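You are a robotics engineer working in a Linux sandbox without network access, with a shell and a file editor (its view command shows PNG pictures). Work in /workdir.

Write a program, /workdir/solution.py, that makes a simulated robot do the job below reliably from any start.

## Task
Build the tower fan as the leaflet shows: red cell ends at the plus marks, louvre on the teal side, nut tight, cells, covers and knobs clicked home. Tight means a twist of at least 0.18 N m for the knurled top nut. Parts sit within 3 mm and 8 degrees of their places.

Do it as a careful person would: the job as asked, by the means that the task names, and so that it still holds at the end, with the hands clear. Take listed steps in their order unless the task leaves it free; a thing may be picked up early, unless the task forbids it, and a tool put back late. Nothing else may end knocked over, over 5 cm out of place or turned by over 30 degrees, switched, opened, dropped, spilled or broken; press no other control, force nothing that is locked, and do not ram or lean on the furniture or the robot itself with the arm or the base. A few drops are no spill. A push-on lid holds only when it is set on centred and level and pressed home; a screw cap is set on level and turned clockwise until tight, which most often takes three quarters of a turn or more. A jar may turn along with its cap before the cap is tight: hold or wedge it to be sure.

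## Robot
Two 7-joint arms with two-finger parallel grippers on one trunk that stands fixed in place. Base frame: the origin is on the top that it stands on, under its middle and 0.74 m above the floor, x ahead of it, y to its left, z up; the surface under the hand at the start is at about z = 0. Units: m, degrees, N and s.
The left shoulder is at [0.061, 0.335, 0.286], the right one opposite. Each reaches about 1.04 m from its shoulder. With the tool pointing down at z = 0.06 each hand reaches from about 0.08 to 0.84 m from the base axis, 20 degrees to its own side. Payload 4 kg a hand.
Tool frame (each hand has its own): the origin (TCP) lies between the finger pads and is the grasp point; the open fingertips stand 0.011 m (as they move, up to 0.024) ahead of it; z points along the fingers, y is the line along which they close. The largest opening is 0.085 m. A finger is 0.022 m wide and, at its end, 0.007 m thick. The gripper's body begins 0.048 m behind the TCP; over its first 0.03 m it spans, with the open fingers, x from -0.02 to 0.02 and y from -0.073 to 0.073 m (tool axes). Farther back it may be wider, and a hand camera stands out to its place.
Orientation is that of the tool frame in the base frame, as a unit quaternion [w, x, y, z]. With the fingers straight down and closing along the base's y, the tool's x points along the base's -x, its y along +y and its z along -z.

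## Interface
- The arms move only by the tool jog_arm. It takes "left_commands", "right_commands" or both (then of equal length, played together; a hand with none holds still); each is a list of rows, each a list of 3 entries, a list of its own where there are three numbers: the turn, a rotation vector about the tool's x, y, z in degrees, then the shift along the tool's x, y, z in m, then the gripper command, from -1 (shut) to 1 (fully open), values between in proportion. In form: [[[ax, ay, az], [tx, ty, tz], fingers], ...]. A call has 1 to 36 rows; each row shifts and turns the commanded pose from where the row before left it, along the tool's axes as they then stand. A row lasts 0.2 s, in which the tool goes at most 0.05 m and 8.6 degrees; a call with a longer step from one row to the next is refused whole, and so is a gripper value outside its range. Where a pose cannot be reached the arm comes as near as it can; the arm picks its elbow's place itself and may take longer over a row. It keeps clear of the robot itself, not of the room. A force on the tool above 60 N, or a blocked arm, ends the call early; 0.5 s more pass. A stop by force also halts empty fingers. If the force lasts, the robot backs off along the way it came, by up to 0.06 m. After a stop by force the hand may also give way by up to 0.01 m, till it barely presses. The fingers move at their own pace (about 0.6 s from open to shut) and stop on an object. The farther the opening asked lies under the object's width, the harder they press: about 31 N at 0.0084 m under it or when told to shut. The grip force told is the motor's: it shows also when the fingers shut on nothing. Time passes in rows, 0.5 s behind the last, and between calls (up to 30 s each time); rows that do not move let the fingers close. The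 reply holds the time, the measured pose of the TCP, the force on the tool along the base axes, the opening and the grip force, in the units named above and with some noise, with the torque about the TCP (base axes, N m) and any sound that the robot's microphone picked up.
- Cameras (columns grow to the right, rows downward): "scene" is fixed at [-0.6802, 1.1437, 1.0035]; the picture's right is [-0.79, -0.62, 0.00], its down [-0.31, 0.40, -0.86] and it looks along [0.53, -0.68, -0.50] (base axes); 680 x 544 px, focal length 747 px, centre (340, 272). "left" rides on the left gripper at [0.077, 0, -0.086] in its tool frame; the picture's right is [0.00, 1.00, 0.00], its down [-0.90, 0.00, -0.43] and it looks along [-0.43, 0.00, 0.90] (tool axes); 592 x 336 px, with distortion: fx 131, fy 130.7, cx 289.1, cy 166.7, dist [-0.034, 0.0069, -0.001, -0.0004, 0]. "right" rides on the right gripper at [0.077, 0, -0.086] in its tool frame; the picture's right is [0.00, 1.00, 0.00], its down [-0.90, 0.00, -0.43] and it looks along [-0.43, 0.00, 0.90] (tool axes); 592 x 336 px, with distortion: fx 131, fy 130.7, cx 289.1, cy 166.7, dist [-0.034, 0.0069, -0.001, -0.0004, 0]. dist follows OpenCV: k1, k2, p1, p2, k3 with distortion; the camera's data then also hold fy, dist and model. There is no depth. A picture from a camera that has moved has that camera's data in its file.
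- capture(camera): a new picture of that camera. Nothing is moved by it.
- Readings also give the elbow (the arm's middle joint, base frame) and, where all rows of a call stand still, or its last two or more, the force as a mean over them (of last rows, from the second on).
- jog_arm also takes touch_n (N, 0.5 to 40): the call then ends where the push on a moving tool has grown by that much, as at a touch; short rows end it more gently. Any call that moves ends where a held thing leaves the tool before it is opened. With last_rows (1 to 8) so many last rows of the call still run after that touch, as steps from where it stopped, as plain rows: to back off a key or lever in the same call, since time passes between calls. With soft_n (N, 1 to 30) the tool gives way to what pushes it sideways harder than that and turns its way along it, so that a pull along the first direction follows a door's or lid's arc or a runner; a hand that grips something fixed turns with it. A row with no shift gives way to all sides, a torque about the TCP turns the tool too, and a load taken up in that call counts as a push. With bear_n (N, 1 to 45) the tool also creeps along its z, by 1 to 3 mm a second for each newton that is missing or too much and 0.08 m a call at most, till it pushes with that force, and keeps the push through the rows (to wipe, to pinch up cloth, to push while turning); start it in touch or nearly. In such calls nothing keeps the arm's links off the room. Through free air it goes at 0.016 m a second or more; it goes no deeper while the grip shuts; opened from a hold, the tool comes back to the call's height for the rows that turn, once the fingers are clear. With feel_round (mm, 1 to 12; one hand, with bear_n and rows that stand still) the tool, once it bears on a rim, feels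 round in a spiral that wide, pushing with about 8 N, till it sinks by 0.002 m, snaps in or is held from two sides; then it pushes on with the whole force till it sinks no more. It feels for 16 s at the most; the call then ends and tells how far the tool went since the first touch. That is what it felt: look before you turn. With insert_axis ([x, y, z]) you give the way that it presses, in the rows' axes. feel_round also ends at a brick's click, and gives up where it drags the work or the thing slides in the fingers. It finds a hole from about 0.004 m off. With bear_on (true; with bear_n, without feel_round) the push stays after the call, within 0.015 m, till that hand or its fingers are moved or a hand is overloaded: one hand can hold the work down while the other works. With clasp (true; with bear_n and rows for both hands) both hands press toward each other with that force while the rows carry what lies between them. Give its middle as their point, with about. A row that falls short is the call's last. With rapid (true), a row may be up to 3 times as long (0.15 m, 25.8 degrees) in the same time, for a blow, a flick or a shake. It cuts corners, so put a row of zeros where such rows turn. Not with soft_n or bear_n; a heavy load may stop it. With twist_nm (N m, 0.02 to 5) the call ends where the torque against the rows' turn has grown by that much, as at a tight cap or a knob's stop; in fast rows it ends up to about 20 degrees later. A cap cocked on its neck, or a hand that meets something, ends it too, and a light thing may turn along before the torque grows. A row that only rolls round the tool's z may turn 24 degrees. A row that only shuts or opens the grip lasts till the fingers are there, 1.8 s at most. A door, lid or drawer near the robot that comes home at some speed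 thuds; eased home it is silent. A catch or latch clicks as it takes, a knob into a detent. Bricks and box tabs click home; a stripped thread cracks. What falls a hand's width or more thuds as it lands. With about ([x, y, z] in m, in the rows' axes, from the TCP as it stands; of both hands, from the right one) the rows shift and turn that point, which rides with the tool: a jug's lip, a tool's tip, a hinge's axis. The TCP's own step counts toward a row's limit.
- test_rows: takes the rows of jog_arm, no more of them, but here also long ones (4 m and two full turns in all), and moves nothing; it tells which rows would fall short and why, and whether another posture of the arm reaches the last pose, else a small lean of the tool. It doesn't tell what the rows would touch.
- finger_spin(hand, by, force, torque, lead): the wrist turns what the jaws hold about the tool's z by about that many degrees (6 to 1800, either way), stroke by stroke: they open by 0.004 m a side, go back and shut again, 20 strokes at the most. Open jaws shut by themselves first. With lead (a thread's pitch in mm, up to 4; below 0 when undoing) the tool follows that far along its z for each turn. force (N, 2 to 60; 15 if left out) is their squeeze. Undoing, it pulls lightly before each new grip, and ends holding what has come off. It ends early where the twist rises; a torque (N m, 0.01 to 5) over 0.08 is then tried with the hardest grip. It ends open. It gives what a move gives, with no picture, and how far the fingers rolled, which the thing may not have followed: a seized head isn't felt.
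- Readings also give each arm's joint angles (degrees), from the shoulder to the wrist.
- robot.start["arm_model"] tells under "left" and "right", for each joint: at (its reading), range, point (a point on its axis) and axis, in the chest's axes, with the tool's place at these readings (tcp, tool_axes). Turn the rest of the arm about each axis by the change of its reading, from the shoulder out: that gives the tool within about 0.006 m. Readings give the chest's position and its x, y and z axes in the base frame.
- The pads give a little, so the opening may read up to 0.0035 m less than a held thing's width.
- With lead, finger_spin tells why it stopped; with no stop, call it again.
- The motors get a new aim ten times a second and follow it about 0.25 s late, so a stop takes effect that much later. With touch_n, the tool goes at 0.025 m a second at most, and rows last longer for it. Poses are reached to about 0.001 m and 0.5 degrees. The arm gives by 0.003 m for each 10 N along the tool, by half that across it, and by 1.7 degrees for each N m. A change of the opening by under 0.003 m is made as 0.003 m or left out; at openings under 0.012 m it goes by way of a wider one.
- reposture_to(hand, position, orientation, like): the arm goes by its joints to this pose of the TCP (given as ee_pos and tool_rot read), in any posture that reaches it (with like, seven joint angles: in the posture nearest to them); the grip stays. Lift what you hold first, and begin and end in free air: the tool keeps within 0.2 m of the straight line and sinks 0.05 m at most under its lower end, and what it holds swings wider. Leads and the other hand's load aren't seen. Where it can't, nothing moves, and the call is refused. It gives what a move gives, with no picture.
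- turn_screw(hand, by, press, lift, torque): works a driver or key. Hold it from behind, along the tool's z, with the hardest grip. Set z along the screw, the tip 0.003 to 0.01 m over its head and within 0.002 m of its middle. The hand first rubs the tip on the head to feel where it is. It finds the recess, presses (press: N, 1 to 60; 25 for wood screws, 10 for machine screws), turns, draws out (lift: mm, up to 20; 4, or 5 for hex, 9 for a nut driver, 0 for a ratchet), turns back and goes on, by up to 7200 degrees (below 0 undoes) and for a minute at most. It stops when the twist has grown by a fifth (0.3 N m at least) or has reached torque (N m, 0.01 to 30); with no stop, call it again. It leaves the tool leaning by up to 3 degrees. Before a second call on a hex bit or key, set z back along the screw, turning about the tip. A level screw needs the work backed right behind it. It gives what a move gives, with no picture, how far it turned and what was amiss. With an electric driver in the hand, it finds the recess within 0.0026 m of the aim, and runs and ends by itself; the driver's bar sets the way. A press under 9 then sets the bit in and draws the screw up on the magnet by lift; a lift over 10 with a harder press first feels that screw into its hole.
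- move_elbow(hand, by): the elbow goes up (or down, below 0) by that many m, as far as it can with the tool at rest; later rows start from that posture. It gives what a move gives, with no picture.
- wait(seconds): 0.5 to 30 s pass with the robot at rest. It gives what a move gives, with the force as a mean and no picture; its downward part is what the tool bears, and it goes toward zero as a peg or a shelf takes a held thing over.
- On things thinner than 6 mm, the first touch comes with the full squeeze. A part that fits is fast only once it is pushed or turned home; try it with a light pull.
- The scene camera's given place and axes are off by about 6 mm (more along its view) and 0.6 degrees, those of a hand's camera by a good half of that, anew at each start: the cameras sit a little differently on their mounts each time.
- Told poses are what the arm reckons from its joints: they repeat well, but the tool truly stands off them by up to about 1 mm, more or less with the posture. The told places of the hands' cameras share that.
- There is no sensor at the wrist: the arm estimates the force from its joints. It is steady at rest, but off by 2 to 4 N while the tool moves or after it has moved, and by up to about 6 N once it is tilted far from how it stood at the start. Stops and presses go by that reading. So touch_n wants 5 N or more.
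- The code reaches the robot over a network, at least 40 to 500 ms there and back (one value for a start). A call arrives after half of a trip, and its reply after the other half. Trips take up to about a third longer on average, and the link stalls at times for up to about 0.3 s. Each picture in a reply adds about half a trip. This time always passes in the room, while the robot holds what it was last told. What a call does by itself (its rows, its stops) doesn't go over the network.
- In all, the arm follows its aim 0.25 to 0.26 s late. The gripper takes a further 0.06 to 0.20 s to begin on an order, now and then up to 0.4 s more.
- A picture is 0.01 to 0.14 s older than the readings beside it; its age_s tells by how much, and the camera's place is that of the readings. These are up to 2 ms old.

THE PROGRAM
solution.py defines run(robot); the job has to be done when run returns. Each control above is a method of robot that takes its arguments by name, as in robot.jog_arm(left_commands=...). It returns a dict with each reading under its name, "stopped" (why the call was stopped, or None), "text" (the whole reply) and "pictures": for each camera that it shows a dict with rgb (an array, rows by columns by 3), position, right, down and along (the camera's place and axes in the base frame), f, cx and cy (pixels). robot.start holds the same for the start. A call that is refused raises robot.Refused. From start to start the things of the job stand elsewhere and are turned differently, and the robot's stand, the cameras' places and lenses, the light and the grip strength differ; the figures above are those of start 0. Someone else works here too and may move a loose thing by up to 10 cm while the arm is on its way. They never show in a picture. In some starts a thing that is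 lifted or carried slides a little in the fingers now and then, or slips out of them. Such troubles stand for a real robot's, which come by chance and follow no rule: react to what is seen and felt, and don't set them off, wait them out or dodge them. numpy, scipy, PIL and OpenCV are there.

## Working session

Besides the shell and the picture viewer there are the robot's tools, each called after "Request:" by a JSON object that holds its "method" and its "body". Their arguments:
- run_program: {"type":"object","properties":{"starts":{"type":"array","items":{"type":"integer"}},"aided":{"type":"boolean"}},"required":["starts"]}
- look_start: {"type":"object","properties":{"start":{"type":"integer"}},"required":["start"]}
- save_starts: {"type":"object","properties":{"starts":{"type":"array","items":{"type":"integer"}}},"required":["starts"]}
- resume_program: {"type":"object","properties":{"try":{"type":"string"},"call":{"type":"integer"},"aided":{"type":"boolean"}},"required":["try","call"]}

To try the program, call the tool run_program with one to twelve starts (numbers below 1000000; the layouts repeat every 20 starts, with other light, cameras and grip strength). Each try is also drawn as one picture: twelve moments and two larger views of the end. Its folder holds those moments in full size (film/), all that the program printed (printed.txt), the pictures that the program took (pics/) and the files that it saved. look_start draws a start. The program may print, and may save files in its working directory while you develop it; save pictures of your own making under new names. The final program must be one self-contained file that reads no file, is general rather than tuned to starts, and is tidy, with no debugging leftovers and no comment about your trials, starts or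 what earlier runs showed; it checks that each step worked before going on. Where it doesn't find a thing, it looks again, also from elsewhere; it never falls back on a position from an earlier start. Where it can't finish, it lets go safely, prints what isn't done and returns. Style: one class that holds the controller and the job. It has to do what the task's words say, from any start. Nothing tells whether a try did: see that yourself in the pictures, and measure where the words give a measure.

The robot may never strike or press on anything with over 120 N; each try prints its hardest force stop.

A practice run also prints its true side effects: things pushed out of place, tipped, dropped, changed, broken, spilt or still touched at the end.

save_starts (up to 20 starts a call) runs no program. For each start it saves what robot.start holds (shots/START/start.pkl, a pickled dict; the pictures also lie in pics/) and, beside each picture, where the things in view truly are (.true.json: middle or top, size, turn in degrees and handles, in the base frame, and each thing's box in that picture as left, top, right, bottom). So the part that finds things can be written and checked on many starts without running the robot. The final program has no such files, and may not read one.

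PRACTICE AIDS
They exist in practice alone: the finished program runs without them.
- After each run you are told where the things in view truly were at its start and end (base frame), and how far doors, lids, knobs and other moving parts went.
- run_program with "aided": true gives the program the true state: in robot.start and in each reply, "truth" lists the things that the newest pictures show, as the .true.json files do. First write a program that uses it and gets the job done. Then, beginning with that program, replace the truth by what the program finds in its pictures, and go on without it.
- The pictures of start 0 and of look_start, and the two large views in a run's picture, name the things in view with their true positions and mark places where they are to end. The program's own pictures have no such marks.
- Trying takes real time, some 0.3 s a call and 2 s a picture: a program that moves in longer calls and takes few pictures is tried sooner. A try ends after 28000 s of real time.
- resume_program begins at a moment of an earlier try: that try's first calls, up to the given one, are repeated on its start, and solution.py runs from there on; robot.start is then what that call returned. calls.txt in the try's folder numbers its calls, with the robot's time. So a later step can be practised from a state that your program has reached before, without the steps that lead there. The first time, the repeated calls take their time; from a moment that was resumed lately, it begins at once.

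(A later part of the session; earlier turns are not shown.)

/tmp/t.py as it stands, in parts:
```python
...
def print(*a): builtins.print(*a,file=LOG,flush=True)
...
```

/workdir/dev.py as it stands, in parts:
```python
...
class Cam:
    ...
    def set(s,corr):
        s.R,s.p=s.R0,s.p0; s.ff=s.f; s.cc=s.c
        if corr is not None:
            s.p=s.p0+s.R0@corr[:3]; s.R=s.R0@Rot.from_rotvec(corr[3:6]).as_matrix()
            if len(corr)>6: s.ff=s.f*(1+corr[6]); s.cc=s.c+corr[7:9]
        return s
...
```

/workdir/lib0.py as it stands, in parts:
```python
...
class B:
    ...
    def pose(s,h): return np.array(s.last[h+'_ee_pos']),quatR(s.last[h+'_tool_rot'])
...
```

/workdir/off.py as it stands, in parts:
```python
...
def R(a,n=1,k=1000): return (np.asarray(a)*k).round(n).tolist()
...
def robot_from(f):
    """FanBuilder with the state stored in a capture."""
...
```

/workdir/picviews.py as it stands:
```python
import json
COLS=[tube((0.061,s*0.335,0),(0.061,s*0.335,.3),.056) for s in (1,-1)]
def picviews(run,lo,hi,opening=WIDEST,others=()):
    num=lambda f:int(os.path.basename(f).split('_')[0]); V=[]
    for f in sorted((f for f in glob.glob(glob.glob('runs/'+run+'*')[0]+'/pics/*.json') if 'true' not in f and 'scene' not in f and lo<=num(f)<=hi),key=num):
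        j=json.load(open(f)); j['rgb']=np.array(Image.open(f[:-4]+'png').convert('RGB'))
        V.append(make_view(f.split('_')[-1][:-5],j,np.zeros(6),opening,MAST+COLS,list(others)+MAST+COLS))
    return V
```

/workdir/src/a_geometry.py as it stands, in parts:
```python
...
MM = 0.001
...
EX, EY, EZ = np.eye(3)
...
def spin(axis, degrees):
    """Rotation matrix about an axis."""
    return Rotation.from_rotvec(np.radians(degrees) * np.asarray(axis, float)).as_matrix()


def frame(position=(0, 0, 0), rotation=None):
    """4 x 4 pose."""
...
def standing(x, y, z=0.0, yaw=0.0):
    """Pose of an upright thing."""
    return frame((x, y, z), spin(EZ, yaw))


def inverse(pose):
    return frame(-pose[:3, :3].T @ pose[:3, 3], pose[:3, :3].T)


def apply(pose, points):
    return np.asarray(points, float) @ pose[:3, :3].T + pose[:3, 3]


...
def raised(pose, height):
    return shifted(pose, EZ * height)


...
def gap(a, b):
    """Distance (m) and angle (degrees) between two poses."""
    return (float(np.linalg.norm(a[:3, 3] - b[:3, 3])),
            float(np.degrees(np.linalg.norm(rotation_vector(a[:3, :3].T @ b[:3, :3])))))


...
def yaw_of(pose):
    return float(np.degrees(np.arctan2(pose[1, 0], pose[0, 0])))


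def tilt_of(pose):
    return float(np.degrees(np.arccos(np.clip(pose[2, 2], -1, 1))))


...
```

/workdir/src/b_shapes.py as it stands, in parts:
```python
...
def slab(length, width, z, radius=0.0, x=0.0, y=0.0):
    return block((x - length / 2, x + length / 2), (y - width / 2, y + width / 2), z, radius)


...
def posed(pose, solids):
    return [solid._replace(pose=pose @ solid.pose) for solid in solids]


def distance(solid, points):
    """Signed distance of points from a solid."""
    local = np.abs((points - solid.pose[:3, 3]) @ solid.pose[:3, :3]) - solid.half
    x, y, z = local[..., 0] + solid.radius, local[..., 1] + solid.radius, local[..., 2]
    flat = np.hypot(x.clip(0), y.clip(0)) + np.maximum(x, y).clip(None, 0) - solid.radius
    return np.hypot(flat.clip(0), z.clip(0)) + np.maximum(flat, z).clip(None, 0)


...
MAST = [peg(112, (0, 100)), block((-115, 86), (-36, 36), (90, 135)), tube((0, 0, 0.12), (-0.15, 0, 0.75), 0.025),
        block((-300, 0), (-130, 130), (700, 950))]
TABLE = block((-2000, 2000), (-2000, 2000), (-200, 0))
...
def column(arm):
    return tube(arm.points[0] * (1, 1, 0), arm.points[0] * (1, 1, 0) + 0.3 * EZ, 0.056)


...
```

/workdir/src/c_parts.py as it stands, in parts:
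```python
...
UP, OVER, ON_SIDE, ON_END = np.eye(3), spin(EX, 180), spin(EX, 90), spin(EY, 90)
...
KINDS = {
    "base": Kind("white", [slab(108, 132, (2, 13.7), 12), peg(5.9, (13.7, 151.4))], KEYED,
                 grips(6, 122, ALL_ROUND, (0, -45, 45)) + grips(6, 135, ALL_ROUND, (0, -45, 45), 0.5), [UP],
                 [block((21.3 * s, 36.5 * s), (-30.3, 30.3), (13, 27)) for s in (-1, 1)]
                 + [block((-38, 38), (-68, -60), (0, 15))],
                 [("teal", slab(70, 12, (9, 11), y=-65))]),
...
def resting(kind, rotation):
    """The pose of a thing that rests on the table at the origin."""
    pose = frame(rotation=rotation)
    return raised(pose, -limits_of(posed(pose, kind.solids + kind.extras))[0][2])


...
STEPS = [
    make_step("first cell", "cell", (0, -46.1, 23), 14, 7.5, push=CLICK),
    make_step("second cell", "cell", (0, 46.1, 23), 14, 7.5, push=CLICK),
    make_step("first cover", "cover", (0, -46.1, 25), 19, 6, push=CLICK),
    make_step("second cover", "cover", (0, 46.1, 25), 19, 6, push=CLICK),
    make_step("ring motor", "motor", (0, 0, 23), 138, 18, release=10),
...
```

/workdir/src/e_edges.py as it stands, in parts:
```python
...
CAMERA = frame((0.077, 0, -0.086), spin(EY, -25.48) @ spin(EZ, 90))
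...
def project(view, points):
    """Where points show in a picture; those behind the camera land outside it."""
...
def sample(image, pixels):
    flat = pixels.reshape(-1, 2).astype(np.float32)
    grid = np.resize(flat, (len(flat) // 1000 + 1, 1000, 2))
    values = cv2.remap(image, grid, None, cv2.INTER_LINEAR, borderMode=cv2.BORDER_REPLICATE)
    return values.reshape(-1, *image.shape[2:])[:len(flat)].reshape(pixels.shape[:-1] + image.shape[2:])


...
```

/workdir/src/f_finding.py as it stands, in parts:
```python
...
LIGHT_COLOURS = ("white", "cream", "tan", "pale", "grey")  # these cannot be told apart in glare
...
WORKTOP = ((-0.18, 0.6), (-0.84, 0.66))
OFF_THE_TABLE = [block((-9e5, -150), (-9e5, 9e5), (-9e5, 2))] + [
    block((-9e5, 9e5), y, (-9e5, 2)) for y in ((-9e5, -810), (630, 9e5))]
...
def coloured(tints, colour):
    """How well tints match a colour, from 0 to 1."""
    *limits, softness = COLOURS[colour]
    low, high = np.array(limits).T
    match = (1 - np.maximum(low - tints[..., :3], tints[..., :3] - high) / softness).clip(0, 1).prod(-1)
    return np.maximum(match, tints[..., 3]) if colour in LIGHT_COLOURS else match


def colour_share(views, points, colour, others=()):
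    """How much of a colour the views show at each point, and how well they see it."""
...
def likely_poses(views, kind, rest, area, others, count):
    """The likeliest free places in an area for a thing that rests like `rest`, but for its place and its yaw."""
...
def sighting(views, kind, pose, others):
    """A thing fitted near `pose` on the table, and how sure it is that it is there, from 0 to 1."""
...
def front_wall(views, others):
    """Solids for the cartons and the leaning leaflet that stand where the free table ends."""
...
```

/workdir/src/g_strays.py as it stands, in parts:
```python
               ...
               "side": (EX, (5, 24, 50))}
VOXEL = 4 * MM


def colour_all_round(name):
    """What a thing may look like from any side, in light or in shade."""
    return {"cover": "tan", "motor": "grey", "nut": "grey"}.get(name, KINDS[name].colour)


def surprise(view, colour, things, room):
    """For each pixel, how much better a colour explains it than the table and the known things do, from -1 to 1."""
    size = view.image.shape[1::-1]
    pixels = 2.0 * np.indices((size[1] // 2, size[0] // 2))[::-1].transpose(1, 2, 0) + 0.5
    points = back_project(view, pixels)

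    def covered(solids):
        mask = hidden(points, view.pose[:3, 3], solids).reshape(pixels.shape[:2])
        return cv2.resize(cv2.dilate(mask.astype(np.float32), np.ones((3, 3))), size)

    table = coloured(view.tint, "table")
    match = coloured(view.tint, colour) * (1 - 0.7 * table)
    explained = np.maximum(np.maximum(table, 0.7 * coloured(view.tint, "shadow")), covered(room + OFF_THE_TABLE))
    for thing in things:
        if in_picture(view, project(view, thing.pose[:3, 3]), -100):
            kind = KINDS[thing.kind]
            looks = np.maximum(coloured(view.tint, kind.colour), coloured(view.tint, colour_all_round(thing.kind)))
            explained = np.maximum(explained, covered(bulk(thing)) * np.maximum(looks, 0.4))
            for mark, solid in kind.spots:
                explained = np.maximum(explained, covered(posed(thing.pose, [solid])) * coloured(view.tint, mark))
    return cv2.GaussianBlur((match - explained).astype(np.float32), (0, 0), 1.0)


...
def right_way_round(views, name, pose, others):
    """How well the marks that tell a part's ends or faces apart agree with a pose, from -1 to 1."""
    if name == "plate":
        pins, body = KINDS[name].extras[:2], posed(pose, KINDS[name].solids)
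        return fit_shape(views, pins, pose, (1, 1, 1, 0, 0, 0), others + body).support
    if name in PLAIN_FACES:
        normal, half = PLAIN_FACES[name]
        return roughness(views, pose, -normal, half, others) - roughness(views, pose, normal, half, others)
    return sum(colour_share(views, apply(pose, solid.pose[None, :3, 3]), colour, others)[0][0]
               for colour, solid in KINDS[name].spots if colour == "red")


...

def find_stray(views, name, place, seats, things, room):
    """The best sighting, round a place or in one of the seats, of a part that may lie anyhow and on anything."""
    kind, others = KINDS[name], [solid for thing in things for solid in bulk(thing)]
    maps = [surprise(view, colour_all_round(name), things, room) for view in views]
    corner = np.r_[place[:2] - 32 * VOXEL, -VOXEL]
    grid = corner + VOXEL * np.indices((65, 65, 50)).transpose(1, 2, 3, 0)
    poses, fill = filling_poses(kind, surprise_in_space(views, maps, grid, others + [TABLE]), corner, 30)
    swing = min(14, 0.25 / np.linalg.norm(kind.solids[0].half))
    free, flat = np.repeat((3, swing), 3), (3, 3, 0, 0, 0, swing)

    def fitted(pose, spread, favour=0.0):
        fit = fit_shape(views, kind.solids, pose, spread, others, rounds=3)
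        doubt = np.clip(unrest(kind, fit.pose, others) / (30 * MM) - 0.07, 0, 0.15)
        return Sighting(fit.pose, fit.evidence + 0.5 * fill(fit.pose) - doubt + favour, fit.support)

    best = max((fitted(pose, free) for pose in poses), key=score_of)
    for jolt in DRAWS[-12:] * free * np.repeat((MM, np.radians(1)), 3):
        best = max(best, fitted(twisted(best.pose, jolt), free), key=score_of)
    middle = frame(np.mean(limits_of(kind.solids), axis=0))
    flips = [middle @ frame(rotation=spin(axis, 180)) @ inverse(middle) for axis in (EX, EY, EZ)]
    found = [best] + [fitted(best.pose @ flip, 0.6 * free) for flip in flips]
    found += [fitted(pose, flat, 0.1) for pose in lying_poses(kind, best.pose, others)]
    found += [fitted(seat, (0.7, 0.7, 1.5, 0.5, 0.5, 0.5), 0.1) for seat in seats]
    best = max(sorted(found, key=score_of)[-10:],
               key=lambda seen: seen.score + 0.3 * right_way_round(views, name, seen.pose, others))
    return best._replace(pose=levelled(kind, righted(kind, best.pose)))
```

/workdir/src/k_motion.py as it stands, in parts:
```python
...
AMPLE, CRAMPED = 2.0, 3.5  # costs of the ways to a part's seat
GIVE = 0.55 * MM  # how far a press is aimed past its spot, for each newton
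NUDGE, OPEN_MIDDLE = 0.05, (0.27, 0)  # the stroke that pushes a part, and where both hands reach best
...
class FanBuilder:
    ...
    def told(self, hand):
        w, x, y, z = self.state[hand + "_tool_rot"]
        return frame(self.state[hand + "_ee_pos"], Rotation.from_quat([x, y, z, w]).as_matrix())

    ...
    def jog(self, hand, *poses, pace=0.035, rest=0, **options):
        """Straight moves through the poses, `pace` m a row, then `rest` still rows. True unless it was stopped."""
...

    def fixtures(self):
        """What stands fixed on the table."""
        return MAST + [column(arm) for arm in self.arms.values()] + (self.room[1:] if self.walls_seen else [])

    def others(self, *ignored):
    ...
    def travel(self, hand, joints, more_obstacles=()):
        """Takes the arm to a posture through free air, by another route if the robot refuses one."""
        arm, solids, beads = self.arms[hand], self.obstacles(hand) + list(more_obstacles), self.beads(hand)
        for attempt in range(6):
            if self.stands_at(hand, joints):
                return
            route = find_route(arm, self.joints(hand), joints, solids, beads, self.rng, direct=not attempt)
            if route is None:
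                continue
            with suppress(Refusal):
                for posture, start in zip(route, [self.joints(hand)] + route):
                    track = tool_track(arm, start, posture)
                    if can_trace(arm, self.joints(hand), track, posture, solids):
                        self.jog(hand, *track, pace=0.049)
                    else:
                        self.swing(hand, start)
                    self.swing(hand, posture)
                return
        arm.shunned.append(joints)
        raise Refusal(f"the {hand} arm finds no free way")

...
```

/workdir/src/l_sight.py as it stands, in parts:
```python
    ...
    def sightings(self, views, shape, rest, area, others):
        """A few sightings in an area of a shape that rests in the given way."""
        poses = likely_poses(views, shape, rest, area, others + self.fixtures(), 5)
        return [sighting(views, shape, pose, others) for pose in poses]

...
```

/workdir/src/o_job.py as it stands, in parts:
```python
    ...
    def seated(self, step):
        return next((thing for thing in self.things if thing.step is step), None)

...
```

```bash
cd /workdir && cat st.py; echo ----; cat q3.py | head -30; ls runs/*/cap_*close* 2>/dev/null | cut -d/ -f2 | sort | uniq -c | tr '\n' ' '; grep -h INSPECT runs/04[2-5]*/log.txt | cut -c1-110 | head -40
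```

```text
exec(open('/workdir/dd.py').read())
# add inspections of run 018
for run in sorted(glob.glob('runs/018*')):
    fs=sorted(glob.glob(run+'/cap*close*')); prev=0; seen=set()
    for l in open(run+'/log.txt'):
        m=re.match(r"  INSPECT (\d+) (\w+) (\[.*?\]) sup \S+ \((\[.*?\]), 'err (\[.*?\]) yaw (\S+) tilt (\S+)/(\S+)'",l)
        if not m: continue
        F=[f for f in fs if prev<int(f.split('_')[2])<=int(m[1])]; prev=int(m[1]); c=(np.array(eval(m[4]))-eval(m[5]))*MM
        key=(m[2],tuple((c*200).round()),m[8])
        if key in seen: continue
        seen.add(key); D.append(SimpleNamespace(run=run,kind=m[2],files=F,c=c,place=np.array(eval(m[3]))*MM,yaw=0,tilt=float(m[8])))
sel=sys.argv[1].split(','); part=int(sys.argv[2]); neg=len(sys.argv)>3
for i,x in list(enumerate(D))[part::2] if part<2 else enumerate(D):
    if not(x.kind in sel or str(i) in sel or sel==['all'] or sel==['new'] and i>59): continue
    s,V=load(x); t=time.time(); K=KINDS[x.kind]
    seats=[raised(s.base.pose@q.seat,h) for q in STEPS if q.kind==x.kind and not s.seated(q) for h in (0,.7*q.slack)]
    f=find_stray(V,x.kind,getattr(x,'place',x.c+(.01,-.01,0)),seats,s.things,s.room[1:]); p=f.pose
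    tl=tilt_of(p); dy=(yaw_of(p)-x.yaw+180)%360-180; e=np.linalg.norm(p[:3,3]-x.c)*1000
    good=e<3.2 and (min(abs(tl-x.tilt),abs(180-tl-x.tilt) if x.kind in('drum','motor','side','louvre','mesh') else 99)<5 or x.kind=='cell')
    print('ok' if good else 'BAD',x.kind,i,'z%.0f'%(x.c[2]*1000),'s%.2f sup%.2f'%(f.score,f.support),'e',*[int(e) for e in R(p[:3,3]-x.c,0)],'t%.0f/%.0f'%(tl,x.tilt),'%.0fs'%(time.time()-t),x.run[-3:],flush=True)
    pickle.dump(f.pose,open(f'/tmp/st{i}.pk','wb'))
----
import sys; sys.argv=['x','none','2']
exec(open('/workdir/st.py').read())
ims=[]
for i in (73,86,87):
    x=D[i]; s,V=load(x); K=KINDS['nut']; others=[b for t in s.things for b in bulk(t)]
    seats=[raised(s.base.pose@q.seat,h) for q in STEPS if q.kind==x.kind and not s.seated(q) for h in (0,.7*q.slack)]
    print(i,R(x.c,0),R(x.place,0),x.tilt,[R(p[:3,3],0) for p in seats],len(V))
    for p in seats:
        f=fit_shape(V,K.solids,p,(0.7,0.7,1.5,.5,.5,.5),others,rounds=3); print('  ',R(f.pose[:3,3]-x.c),f[1:],unrest(K,f.pose,others))
    f=find_stray(V,x.kind,x.place,seats,s.things,s.room[1:]); print(R(f.pose[:3,3]-x.c),tilt_of(f.pose),f[1:])
    ims+=[draw(v,[posed(frame(x.c),K.solids)],x.c,30,4,others) for v in V[:5]]
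tile(ims,5,'v/a.png')
     15 023_start128      55 023_start131     339 023_start133      35 023_start134       5 027_start139       5 027_start140       5 027_start141      10 027_start142       5 027_start143       4 027_start146      10 027_start147      25 028_start151       5 028_start154     225 028_start156      29 028_start157      25 028_start160      20 031_start165       5 031_start166      10 031_start172       5 032_start175      15 032_start176       5 032_start178       5 032_start181      50 042_start200      15 044_start218      35 044_start219      55 044_start222       5 044_start223       5 044_start224       5 045_start222   INSPECT 530 nut [-32.0, -267.0, 10.0] sup 0.84 ([-27.0, -199.0, 10.0], 'err [0.5, 0.1, 0.0] yaw 0 tilt 180.0
  INSPECT 559 nut [-27.0, -199.0, 10.0] sup 0.84 ([-27.0, -199.0, 10.0], 'err [0.4, -0.0, 0.0] yaw 0 tilt 180.
  INSPECT 616 nut [315.0, 105.0, 10.0] sup 0.71 ([315.0, 104.0, 12.0], 'err [0.3, 0.3, 0.1] yaw 0 tilt 90.0/90
  INSPECT 665 nut [345.0, 90.0, 10.0] sup 0.63 ([345.0, 91.0, 12.0], 'err [0.7, -0.0, -0.9] yaw 0 tilt 90.0/90
  INSPECT 713 nut [330.0, 90.0, 10.0] sup 0.67 ([330.0, 89.0, 12.0], 'err [0.9, 0.2, 0.1] yaw 0 tilt 90.0/90')
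  INSPECT 761 nut [300.0, 120.0, 10.0] sup 0.69 ([301.0, 119.0, 12.0], 'err [-0.3, 0.3, 0.1] yaw 0 tilt 90.0/9
  INSPECT 838 nut [302.0, 120.0, 10.0] sup 0.65 ([301.0, 120.0, 12.0], 'err [-0.4, 0.6, 0.1] yaw 0 tilt 90.0/9
  INSPECT 886 nut [300.0, 105.0, 10.0] sup 0.69 ([300.0, 106.0, 12.0], 'err [0.4, 0.6, 0.1] yaw 0 tilt 90.0/90
  INSPECT 934 nut [270.0, 105.0, 10.0] sup 0.61 ([271.0, 104.0, 12.0], 'err [0.5, 0.4, -0.9] yaw 0 tilt 90.0/9
  INSPECT 992 nut [330.0, 165.0, 10.0] sup 0.78 ([329.0, 164.0, 10.0], 'err [-0.3, 0.2, -0.0] yaw 0 tilt 0.0/0
  INSPECT 275 motor [298.0, 20.0, 10.0] sup 0.79 ([298.0, 20.0, 9.0], '')
  INSPECT 393 drum [289.0, -13.0, 10.0] sup 0.82 ([289.0, -13.0, 16.0], '')
  INSPECT 777 knob [259.0, -275.0, 10.0] sup 0.95 ([258.0, -274.0, 7.0], '')
  INSPECT 184 cell [180.0, -37.0, 10.0] sup 0.88 ([180.0, -37.0, 10.0], '')
  INSPECT 622 nut [331.0, -440.0, 10.0] sup 0.80 ([333.0, -441.0, 11.0], '')
  INSPECT 678 nut [285.0, 90.0, 10.0] sup 0.58 ([286.0, 91.0, 12.0], '')
  INSPECT 704 nut [250.0, -161.0, 150.0] sup 0.52 ([241.0, -131.0, 67.0], '')
  INSPECT 737 nut [241.0, -131.0, 67.0] sup 0.22 ([171.0, -236.0, 189.0], '')
  INSPECT 764 nut [400.0, -427.0, 150.0] sup 0.07 ([389.0, -519.0, 150.0], '')
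  INSPECT 812 nut [345.0, 30.0, 10.0] sup 0.88 ([345.0, 30.0, 10.0], '')
  INSPECT 407 side [338.0, -368.0, 10.0] sup 1.09 ([404.0, -355.0, 27.0], '')
  INSPECT 436 side [404.0, -355.0, 27.0] sup 1.08 ([404.0, -355.0, 27.0], '')
  INSPECT 537 side [300.0, 45.0, 10.0] sup 0.49 ([301.0, 45.0, 59.0], '')
  INSPECT 566 side [280.0, -200.0, 73.0] sup 0.22 ([241.0, -187.0, 73.0], '')
  INSPECT 593 side [291.0, -514.0, 73.0] sup -0.15 ([389.0, -399.0, 148.0], '')
  INSPECT 614 side [490.0, 331.0, 10.0] sup 0.05 ([404.0, 448.0, 59.0], '')
  INSPECT 645 side [465.0, -624.0, 10.0] sup -0.03 ([368.0, -627.0, 178.0], '')
  INSPECT 665 side [493.0, -358.0, 10.0] sup 0.24 ([484.0, -324.0, 27.0], '')
  INSPECT 748 side [261.0, -14.0, 10.0] sup 1.16 ([260.0, -14.0, 5.0], '')
  INSPECT 797 side [270.0, 105.0, 10.0] sup 1.06 ([302.0, 161.0, 5.0], '')
  INSPECT 826 side [302.0, 161.0, 5.0] sup 1.17 ([301.0, 161.0, 5.0], '')
  INSPECT 872 side [285.0, 45.0, 10.0] sup 0.88 ([285.0, 45.0, 60.0], '')
  INSPECT 194 cell [207.0, 33.0, 10.0] sup 0.87 ([208.0, 33.0, 9.0], '')
  INSPECT 334 drum [446.0, 323.0, 10.0] sup 0.75 ([447.0, 323.0, 17.0], '')
  INSPECT 47 side [300.0, 75.0, 10.0] sup 0.91 ([300.0, 73.0, 59.0], 'err [0.7, -0.1, 0.0] yaw -0.9 tilt 0.0/0
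```

```bash
cd /workdir && python - <<'E'
import re
def sub(f,a,b):
    s=open(f).read(); assert s.count(a)==1,(f,a,s.count(a)); open(f,'w').write(s.replace(a,b))
sub('src/g_strays.py','''    explained = np.maximum(np.maximum(table, 0.7 * coloured(view.tint, "shadow")), covered(room + OFF_THE_TABLE))
''','''    explained = np.maximum(np.maximum(table, 0.7 * coloured(view.tint, "shadow")), covered(OFF_THE_TABLE))
    explained = np.maximum(explained, covered(cartons) * (1 if colour in LIGHT_COLOURS else 0.4))
''')
sub('src/g_strays.py','def surprise(view, colour, things, room):','def surprise(view, colour, things, cartons):')
sub('src/g_strays.py','def find_stray(views, name, place, seats, things, room):','def find_stray(views, name, place, seats, things, cartons):')
sub('src/g_strays.py','''    maps = [surprise(view, colour_all_round(name), things, room) for view in views]
''','''    maps = [surprise(view, colour_all_round(name), things, cartons) for view in views]
    bounds = [TABLE] + [solid for solid in set_back(cartons) if distance(solid, place) < 0.2]
''')
sub('src/g_strays.py','grid, others + [TABLE]), corner, 30)','grid, others + bounds), corner, 30)')
s=open('src/f_finding.py').read()
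s+='''

def set_back(solids):
    """The front wall's solids where they are sure to be taken; a part may lie just inside their front."""
    return posed(frame(10 * MM * EX), solids)
'''
open('src/f_finding.py','w').write(s)
E
cat > reg.py <<'E'
# reg.py PART : old against new find_stray on logged inspections
exec(open('/workdir/off.py').read()); exec(open('/workdir/picviews.py').read())
import re
OLD=dict(globals()); exec(compile(open('/workdir/src_v11/g_strays.py').read(),'old','exec'),OLD)
part=int(sys.argv[1]); jobs=[]
for run in sorted(glob.glob('runs/0[2-4]*')):
    if not os.path.exists(run+'/log.txt'): continue
    fs=sorted(glob.glob(run+'/cap*close*')); prev=0
    for l in open(run+'/log.txt'):
        m=re.match(r"  INSPECT (\d+) (\w+) (\[.*?\])",l)
        if not m: continue
        F=[f for f in fs if prev<int(f.split('_')[2])<=int(m[1])]; prev=int(m[1]); place=np.array(eval(m[3]))*MM
        if len(F)>1 and place[0]>0.31: jobs.append((run,m[2],F,place))
seen=set(); J=[]
for j in jobs:
    k=(j[0],j[1],tuple((j[3]*25).round()))
    if k not in seen: seen.add(k); J.append(j)
print(len(J))
for run,kind,F,place in J[part::2]:
    V=[]
    for f in F: s,v,d=robot_from(f); V.append(v)
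    seats=[raised(s.base.pose@q.seat,h) for q in STEPS if q.kind==kind and not s.seated(q) for h in (0,.7*q.slack)]
    out=[fn(V,kind,place,seats,s.things,s.room[1:]) for fn in (OLD['find_stray'],find_stray)]
    same=gap(out[0].pose,out[1].pose)[0]<.003
    print(run[-3:],kind,R(place,0),'%.2f %.2f'%(out[0].score,out[1].score),'same' if same else (R(out[0].pose[:3,3],0),R(out[1].pose[:3,3],0)),flush=True)
E
cat > /tmp/z.py <<'E'
exec(open('/workdir/off.py').read()); exec(open('picviews.py').read())
OLD=dict(globals()); exec(compile(open('/workdir/src_v11/g_strays.py').read(),'old','exec'),OLD)
O=posed(standing(.198,-.208,0,67),KINDS['base'].solids)+[slab(170,100,(0,130))._replace(pose=standing(.367,-.403,.065,-117))]
room=front_wall(picviews('047_start249',8,37,others=O),O); K=KINDS['cell']
V=picviews('047_start249',84,139,others=O)
print([(R(s.pose[:2,3],0),round(s.score,2)) for s in (sighting(V,K,p,O) for p in likely_poses(V,K,resting(K,UP),WORKTOP,O+MAST+COLS+set_back(room),5))])
for lo,hi,pl in ((261,282,(.47,.16,.01)),(623,640,(.47,.16,.01)),(884,897,(.47,.16,.01)),(1339,1356,(.48,.11,.01)),(1467,1484,(.47,.16,.01)),(1725,1741,(.47,.16,.01))):
    V=picviews('047_start249',lo,hi,others=O+room)
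    print(lo,len(V),[(round(f.score,2),R(f.pose[:3,3],0),round(yaw_of(f.pose)),round(tilt_of(f.pose))) for f in (fn(V,'cell',np.array(pl),[],[],room) for fn in (OLD['find_stray'],find_stray))],flush=True)
E
export OMP_NUM_THREADS=1 OPENBLAS_NUM_THREADS=1; (timeout 560 python reg.py 0 > /tmp/r0.txt 2>&1 &) ; python /tmp/z.py; timeout 400 python reg.py 1 > /tmp/r1.txt 2>&1; cat /tmp/r0.txt /tmp/r1.txt
```

```text
[([90.0, -87.0], 0.53), ([480.0, 114.0], 0.38), ([135.0, -60.0], 0.16), ([94.0, -57.0], 0.16), ([132.0, -99.0], 0.14)]
261 4 [(np.float64(0.41), [352.0, 72.0, 173.0], 102, 25), (np.float64(0.58), [477.0, 107.0, 9.0], 94, 0)]
623 4 [(np.float64(0.36), [357.0, 67.0, 176.0], 105, 24), (np.float64(0.57), [477.0, 107.0, 9.0], 94, 0)]
884 3 [(np.float64(0.44), [440.0, 184.0, 159.0], 132, 57), (np.float64(0.55), [476.0, 95.0, 9.0], -91, 0)]
1339 4 [(np.float64(0.33), [477.0, 106.0, 9.0], 92, 0), (np.float64(0.59), [477.0, 106.0, 9.0], 92, 0)]
1467 4 [(np.float64(0.35), [351.0, 88.0, 167.0], -91, 25), (np.float64(0.57), [475.0, 93.0, 9.0], -91, 0)]
1725 4 [(np.float64(0.27), [438.0, 62.0, 178.0], 61, 22), (np.float64(0.56), [479.0, 106.0, 9.0], 91, 0)]
43
128 knob [320.0, -450.0, 146.0] 0.96 0.96 same
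133 plate [330.0, -478.0, 137.0] 0.04 0.13 ([429.0, -395.0, 131.0], [332.0, -456.0, 161.0])
133 plate [431.0, -74.0, 10.0] 0.38 0.25 ([478.0, -132.0, 38.0], [476.0, -49.0, 38.0])
133 plate [495.0, -27.0, 10.0] 0.37 0.38 ([458.0, -128.0, 29.0], [456.0, -41.0, 39.0])
133 plate [480.0, 134.0, 10.0] 0.15 0.18 ([409.0, 52.0, 115.0], [408.0, 54.0, 90.0])
133 cell [314.0, -84.0, 10.0] 0.88 0.88 same
133 plate [326.0, -386.0, 137.0] 0.29 0.29 same
133 plate [472.0, 363.0, 10.0] 0.25 0.25 same
141 motor [319.0, -148.0, 10.0] 0.81 0.81 same
151 nut [315.0, -60.0, 10.0] 0.85 0.85 same
157 cell [364.0, -244.0, 70.0] 0.04 0.04 same
157 nut [315.0, 30.0, 10.0] 0.89 0.89 same
165 nut [330.0, -90.0, 10.0] 0.63 0.63 same
176 knob [345.0, 120.0, 10.0] 0.94 0.94 same
43
128 knob [344.0, -493.0, 14.0] 0.99 0.99 same
133 plate [482.0, -663.0, 10.0] 0.14 0.16 ([383.0, -713.0, 186.0], [385.0, -713.0, 183.0])
133 plate [474.0, -78.0, 10.0] 0.12 0.32 ([430.0, 21.0, 182.0], [445.0, -157.0, 42.0])
133 plate [452.0, -121.0, 37.0] 0.39 0.28 ([476.0, -150.0, 31.0], [453.0, -146.0, 44.0])
133 plate [468.0, 317.0, 10.0] 0.03 0.08 ([365.0, 266.0, 175.0], [360.0, 415.0, 37.0])
133 plate [473.0, -115.0, 29.0] 0.37 0.36 ([491.0, -188.0, 11.0], [447.0, -134.0, 44.0])
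133 plate [455.0, -29.0, 10.0] 0.39 0.31 ([477.0, -119.0, 29.0], [451.0, -106.0, 38.0])
133 plate [374.0, 317.0, 187.0] 0.31 0.31 same
142 knob [333.0, -425.0, 10.0] 1.07 1.07 same
156 cover [330.0, 300.0, 10.0] 1.04 1.04 same
157 plate [377.0, -512.0, 10.0] 1.09 1.09 same
165 nut [363.0, -85.0, 10.0] 0.67 0.67 same
```

```bash
cd /workdir && sed -n '/^KINDS/,/^}/p' src/c_parts.py | cut -c1-170; sed -n '/def check_hold/,/def check_host/p' src/l_sight.py
```

```text
KINDS = {
    "base": Kind("white", [slab(108, 132, (2, 13.7), 12), peg(5.9, (13.7, 151.4))], KEYED,
                 grips(6, 122, ALL_ROUND, (0, -45, 45)) + grips(6, 135, ALL_ROUND, (0, -45, 45), 0.5), [UP],
                 [block((21.3 * s, 36.5 * s), (-30.3, 30.3), (13, 27)) for s in (-1, 1)]
                 + [block((-38, 38), (-68, -60), (0, 15))],
                 [("teal", slab(70, 12, (9, 11), y=-65))]),
    "rack": Kind("dark", [slab(189, 75, (0, 6))], KEYED, [], [UP],
                 [slab(24, 44, (6, 24), x=x) for x in (-75, -25)]
                 + [slab(44, 16, (6, 24), x=56, y=y) for y in (-24, 24)]),
    "cell": Kind("green", [tube((-0.0325, 0, 0), (0.0325, 0, 0), 0.0088)], KEYED,
                 grips(18, -7, LENGTHWISE, LEANS + (30, -30)), [UP], spots=[("red", slab(10, 16, (0, 6), x=27))]),
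    "cover": Kind("cream", [slab(75, 29, (-11, 11))], TWOFOLD,
                  grips(29, -6, LENGTHWISE, LEANS + (30, -30)), [UP, ON_SIDE, ON_END, OVER]),
    "motor": Kind("dark", [peg(39.5, (-8.5, 8.5))], either_way_up(ROUND, EX),
                  grips(40, -4, (0,), ROD_LEANS), [UP, ON_END], spots=[("black", peg(7, (7.5, 8.5)))]),
    "drum": Kind("blue", [peg(39, (-15.5, 15.5))], either_way_up(ROUND, EX),
                 grips(39, -10, (0,), ROD_LEANS), [UP, ON_END]),
    "side": Kind("white", [slab(10, 54, (-59, 59))] + GROOVES, either_way_up(KEYED, EX),
                 grips(54, 30, (0,), PANEL_LEANS) + grips(54, 30, (180,), PANEL_LEANS, 0.3)
                 + flat_grips(54, 4.5, LENGTHWISE), [UP, ON_END, ON_END.T, ON_SIDE]),
    "louvre": Kind("teal", [PANEL], either_way_up(TWOFOLD, EX), PANEL_GRIPS, [ON_SIDE]),
    "mesh": Kind("pale", [PANEL], either_way_up(TWOFOLD, EX), PANEL_GRIPS, [ON_SIDE]),
    "plate": Kind("white", [slab(75, 58, (-8.5, 2.2))], TWOFOLD, grips(58, -8, LENGTHWISE, LEANS),
                  [UP, ON_END, OVER, spin(EX, 163)],
                  [peg(4, (2.2, 11), x) for x in (-26, 26)] + [slab(60, 44, (-11, -8.5))]),
    "nut": Kind("pale", [peg(24.2, (-1.5, 10)), peg(15, (-10, -1.5))], ROUND, grips(25, 0, (0,), (0,)),
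                [UP, ON_END, OVER, spin(EY, 61)]),
    "knob": Kind("teal", [peg(14.8, (-7, 7))], ROUND, grips(16, -4, (0,), LEANS[:7]), [UP, ON_END, OVER]),
}
    def check_hold(self, view):
        """Sees how the part sits in the fingers; it may have slid. Whether it is about where it was."""
        hold, kind = self.held, KINDS[self.held.part.kind]
        tool, view = view.told @ inverse(CAMERA), view._replace(solids=view.solids[len(kind.solids):])
        before, others = hold.in_hand, self.others() + posed(tool @ hold.in_hand, kind.extras)
        best = fit_shape([view], kind.solids, tool @ hold.grasped, hold.spread, others, tool)
        for spread, good_enough in zip(SLID_HOLDS, (1, 0.6)):
            if best.support < good_enough:
                fit = fit_shape([view], kind.solids, tool @ before, spread, others, tool, 3)
                if fit.evidence > best.evidence + 0.1 and is_between_pads(kind, inverse(tool) @ fit.pose, hold.width):
                    best = fit
        if best.support < 0.27:
            raise Setback(f"the {hold.part.kind} does not sit right in the fingers")
        hold.in_hand = inverse(tool) @ best.pose
        return gap(before, hold.in_hand)[1] < 6

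    def check_host(self, host, view):
```

```bash
cd /workdir && python - <<'E'
def sub(f,a,b):
    s=open(f).read(); assert s.count(a)==1,(f,a,s.count(a)); open(f,'w').write(s.replace(a,b))
g='src/g_strays.py'
sub(g,'''def surprise(view, colour, things, cartons):
    """For each pixel, how much better a colour explains it than the table and the known things do, from -1 to 1."""
    size = view.image.shape[1::-1]
''','''def surprise(view, name, things, cartons):
    """For each pixel, how much better a part explains it than the table and the known things do, from -1 to 1."""
    size, colour = view.image.shape[1::-1], colour_all_round(name)
''')
sub(g,'''    match = coloured(view.tint, colour) * (1 - 0.7 * table)
''','''    match = np.maximum(coloured(view.tint, colour), (name == "cell") * coloured(view.tint, "red")) * (1 - 0.7 * table)
''')
sub(g,'surprise(view, colour_all_round(name), things, cartons)','surprise(view, name, things, cartons)')
sub(g,'''    return sum(colour_share(views, apply(pose, solid.pose[None, :3, 3]), colour, others)[0][0]
               for colour, solid in KINDS[name].spots if colour == "red")
''','''    if name == "cell":
        red, green = (colour_share(views, apply(pose, CELL_ENDS), colour, others)[0] for colour in ("red", "green"))
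        return red[0] - green[0]
    return 0.0


def is_reversed(view, pose):
    """Whether a cell in the fingers shows red at the end that a pose takes for its other one."""
    red = coloured(sample(view.tint, project(view, apply(pose, CELL_ENDS))), "red")
    return red[1] > red[0] + 0.5
''')
sub(g,'VOXEL = 4 * MM\n','CELL_ENDS = np.array([[27, 0, 3], [-27, 0, 3]]) * MM  # the red one first\nVOXEL = 4 * MM\n')
l='src/l_sight.py'
sub(l,'''        if best.support < 0.27:
''','''        if best.support < 0.27 or hold.part.kind == "cell" and is_reversed(view, best.pose):
''')
sub(l,'others + self.fixtures(), 5)','others + set_back_walls, 5)') if 0 else None
sub(l,'likely_poses(views, shape, rest, area, others + self.fixtures(), 5)','likely_poses(views, shape, rest, area, others + self.fixtures(surely=True), 5)')
k='src/k_motion.py'
sub(k,'''    def fixtures(self):
        """What stands fixed on the table."""
        return MAST + [column(arm) for arm in self.arms.values()] + (self.room[1:] if self.walls_seen else [])
''','''    def fixtures(self, surely=False):
        """What stands fixed on the table: the room that it may take up, or that it surely does."""
        cartons = self.room[1:] if self.walls_seen else []
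        return MAST + [column(arm) for arm in self.arms.values()] + (set_back(cartons) if surely else cartons)
''')
sub(k,'self.jog(hand, *track, pace=0.049)','self.jog(hand, *track, pace=CARRY_PACE if self.held else 0.049)')
sub(k,'GIVE = 0.55','CARRY_PACE = 0.02  # m a row; a part that falls from a slow hand does not roll far\nGIVE = 0.55')
sub('src/f_finding.py','''    """The front wall's solids where they are sure to be taken; a part may lie just inside their front."""''','''    """The front wall's solids without their margin, in which a part may lie."""''')
E
export OMP_NUM_THREADS=1 OPENBLAS_NUM_THREADS=1; cat > /tmp/y.py <<'E'
exec(open('/workdir/off.py').read())
A=[];B=[]
F=sorted(glob.glob('runs/0[2-4]*/cap*put_cell*')); print(len(F))
for f in F[::max(1,len(F)//260)]:
    s,v,d=robot_from(f)
    if not s.held or s.held.part.kind!='cell': continue
    p=v.told@inverse(CAMERA)@s.held.in_hand
    A.append(is_reversed(v,p)); B.append(is_reversed(v,p@frame(rotation=spin(EZ,180))))
    if A[-1]: print(f)
print(len(A),'false alarms',sum(A),'caught when flipped',sum(B))
E
(python /tmp/y.py > /tmp/y.txt 2>&1 &); python /tmp/z.py; sleep 45; cat /tmp/y.txt
```

```text
[([90.0, -87.0], 0.53), ([480.0, 114.0], 0.38), ([135.0, -60.0], 0.16), ([94.0, -57.0], 0.16), ([132.0, -99.0], 0.14)]
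261 4 [(np.float64(0.41), [352.0, 72.0, 173.0], 102, 25), (np.float64(0.62), [477.0, 107.0, 9.0], 94, 0)]
623 4 [(np.float64(0.36), [357.0, 67.0, 176.0], 105, 24), (np.float64(0.61), [478.0, 106.0, 9.0], 94, 0)]
884 3 [(np.float64(0.44), [440.0, 184.0, 159.0], 132, 57), (np.float64(0.64), [476.0, 108.0, 9.0], 91, 0)]
1339 4 [(np.float64(0.33), [477.0, 106.0, 9.0], 92, 0), (np.float64(0.62), [477.0, 106.0, 9.0], 91, 0)]
1467 4 [(np.float64(0.35), [351.0, 88.0, 167.0], -91, 25), (np.float64(0.64), [475.0, 106.0, 9.0], 89, 0)]
1725 4 [(np.float64(0.27), [438.0, 62.0, 178.0], 61, 22), (np.float64(0.59), [479.0, 106.0, 9.0], 91, 0)]
```

```bash
cd /workdir && cat /tmp/y.txt; echo ---; cat /tmp/y.py; echo ---; ls; ls src src_v11; diff -r src src_v11 | head -300
```

```text
318
runs/023_start129/cap_0100_put_cell.pkl
runs/023_start129/cap_0106_put_cell.pkl
runs/023_start129/cap_0111_put_cell.pkl
runs/023_start129/cap_0115_put_cell.pkl
runs/028_start149/cap_0101_put_cell.pkl
runs/028_start149/cap_0104_put_cell.pkl
runs/031_start169/cap_0159_put_cell.pkl
runs/031_start169/cap_0162_put_cell.pkl
318 false alarms 8 caught when flipped 173
---
exec(open('/workdir/off.py').read())
A=[];B=[]
F=sorted(glob.glob('runs/0[2-4]*/cap*put_cell*')); print(len(F))
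for f in F[::max(1,len(F)//260)]:
    s,v,d=robot_from(f)
    if not s.held or s.held.part.kind!='cell': continue
    p=v.told@inverse(CAMERA)@s.held.in_hand
    A.append(is_reversed(v,p)); B.append(is_reversed(v,p@frame(rotation=spin(EZ,180))))
    if A[-1]: print(f)
print(len(A),'false alarms',sum(A),'caught when flipped',sum(B))
---
__pycache__
build.sh
c1.py
c2.py
c3.py
c4.py
c5.py
cal15L.npy
cand.py
capmap.py
chk.sh
d1.py
dd.py
dev.py
dev.sh
e1.py
f1.py
f2.py
f3.py
final_033.py
final_v10.py
final_v11.py
fl.py
h1.py
h2.py
h3.py
h4.py
h5.py
h6.py
h7.py
h8.py
h9.py
hb.py
hb2.py
ins.py
k1.py
k2.py
lay.py
lg.sh
lib0.py
lint.py
lv.py
mkres.py
mont.py
n1.py
off.py
p1.py
p2.py
pics
picviews.py
pl.py
q1.py
q2.py
q3.py
q4.py
q5.py
q6.py
q7.py
reg.py
rep.sh
repocount.py
runs
s1.py
s2.py
s3.py
s4.py
s5.py
s6.py
s7.py
s8.py
seg.sh
sheet.py
shots
solution.py
sq.py
src
src_v1
src_v10
src_v11
src_v2
src_v3
src_v4
src_v5
src_v6
src_v7
src_v8
src_v9
st.py
start0
sub.py
t1.py
t2.py
t3.py
t4.py
t5.py
t6.py
t7.py
t8.py
t9.py
tails
tr.py
v
v1.py
ver.py
vf.py
w1.py
w2.py
w3.py
w4.py
w5.py
x1.py
x2.py
x3.py
x4.py
x5.py
x6.py
x7.py
x8.py
y1.py
y2.py
y3.py
y4.py
y5.py
y6.py
y7.py
y8.py
y9.py
src:
a_geometry.py
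b_shapes.py
c_parts.py
d_planning.py
e_edges.py
f_finding.py
g_strays.py
k_motion.py
l_sight.py
m_plan.py
n_handling.py
o_job.py
z_run.py

src_v11:
a_geometry.py
b_shapes.py
c_parts.py
d_planning.py
e_edges.py
f_finding.py
g_strays.py
k_motion.py
l_sight.py
m_plan.py
n_handling.py
o_job.py
z_run.py
diff -r src/f_finding.py src_v11/f_finding.py
202,206d201
< 
< 
< def set_back(solids):
<     """The front wall's solids without their margin, in which a part may lie."""
<     return posed(frame(10 * MM * EX), solids)
diff -r src/g_strays.py src_v11/g_strays.py
8d7
< CELL_ENDS = np.array([[27, 0, 3], [-27, 0, 3]]) * MM  # the red one first
17,19c16,18
< def surprise(view, name, things, cartons):
<     """For each pixel, how much better a part explains it than the table and the known things do, from -1 to 1."""
<     size, colour = view.image.shape[1::-1], colour_all_round(name)
---
> def surprise(view, colour, things, room):
>     """For each pixel, how much better a colour explains it than the table and the known things do, from -1 to 1."""
>     size = view.image.shape[1::-1]
28,30c27,28
<     match = np.maximum(coloured(view.tint, colour), (name == "cell") * coloured(view.tint, "red")) * (1 - 0.7 * table)
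<     explained = np.maximum(np.maximum(table, 0.7 * coloured(view.tint, "shadow")), covered(OFF_THE_TABLE))
<     explained = np.maximum(explained, covered(cartons) * (1 if colour in LIGHT_COLOURS else 0.4))
---
>     match = coloured(view.tint, colour) * (1 - 0.7 * table)
>     explained = np.maximum(np.maximum(table, 0.7 * coloured(view.tint, "shadow")), covered(room + OFF_THE_TABLE))
150,159c148,149
<     if name == "cell":
<         red, green = (colour_share(views, apply(pose, CELL_ENDS), colour, others)[0] for colour in ("red", "green"))
<         return red[0] - green[0]
<     return 0.0
< 
< 
< def is_reversed(view, pose):
<     """Whether a cell in the fingers shows red at the end that a pose takes for its other one."""
<     red = coloured(sample(view.tint, project(view, apply(pose, CELL_ENDS))), "red")
<     return red[1] > red[0] + 0.5
---
>     return sum(colour_share(views, apply(pose, solid.pose[None, :3, 3]), colour, others)[0][0]
>                for colour, solid in KINDS[name].spots if colour == "red")
172c162
< def find_stray(views, name, place, seats, things, cartons):
---
> def find_stray(views, name, place, seats, things, room):
175,176c165
<     maps = [surprise(view, name, things, cartons) for view in views]
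<     bounds = [TABLE] + [solid for solid in set_back(cartons) if distance(solid, place) < 0.2]
---
>     maps = [surprise(view, colour_all_round(name), things, room) for view in views]
179c168
<     poses, fill = filling_poses(kind, surprise_in_space(views, maps, grid, others + bounds), corner, 30)
---
>     poses, fill = filling_poses(kind, surprise_in_space(views, maps, grid, others + [TABLE]), corner, 30)
diff -r src/k_motion.py src_v11/k_motion.py
18d17
< CARRY_PACE = 0.02  # m a row; a part that falls from a slow hand does not roll far
150,153c149,151
<     def fixtures(self, surely=False):
<         """What stands fixed on the table: the room that it may take up, or that it surely does."""
<         cartons = self.room[1:] if self.walls_seen else []
<         return MAST + [column(arm) for arm in self.arms.values()] + (set_back(cartons) if surely else cartons)
---
>     def fixtures(self):
>         """What stands fixed on the table."""
>         return MAST + [column(arm) for arm in self.arms.values()] + (self.room[1:] if self.walls_seen else [])
179c177
<                         self.jog(hand, *track, pace=CARRY_PACE if self.held else 0.049)
---
>                         self.jog(hand, *track, pace=0.049)
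diff -r src/l_sight.py src_v11/l_sight.py
50c50
<         poses = likely_poses(views, shape, rest, area, others + self.fixtures(surely=True), 5)
---
>         poses = likely_poses(views, shape, rest, area, others + self.fixtures(), 5)
228c228
<         if best.support < 0.27 or hold.part.kind == "cell" and is_reversed(view, best.pose):
---
>         if best.support < 0.27:
```

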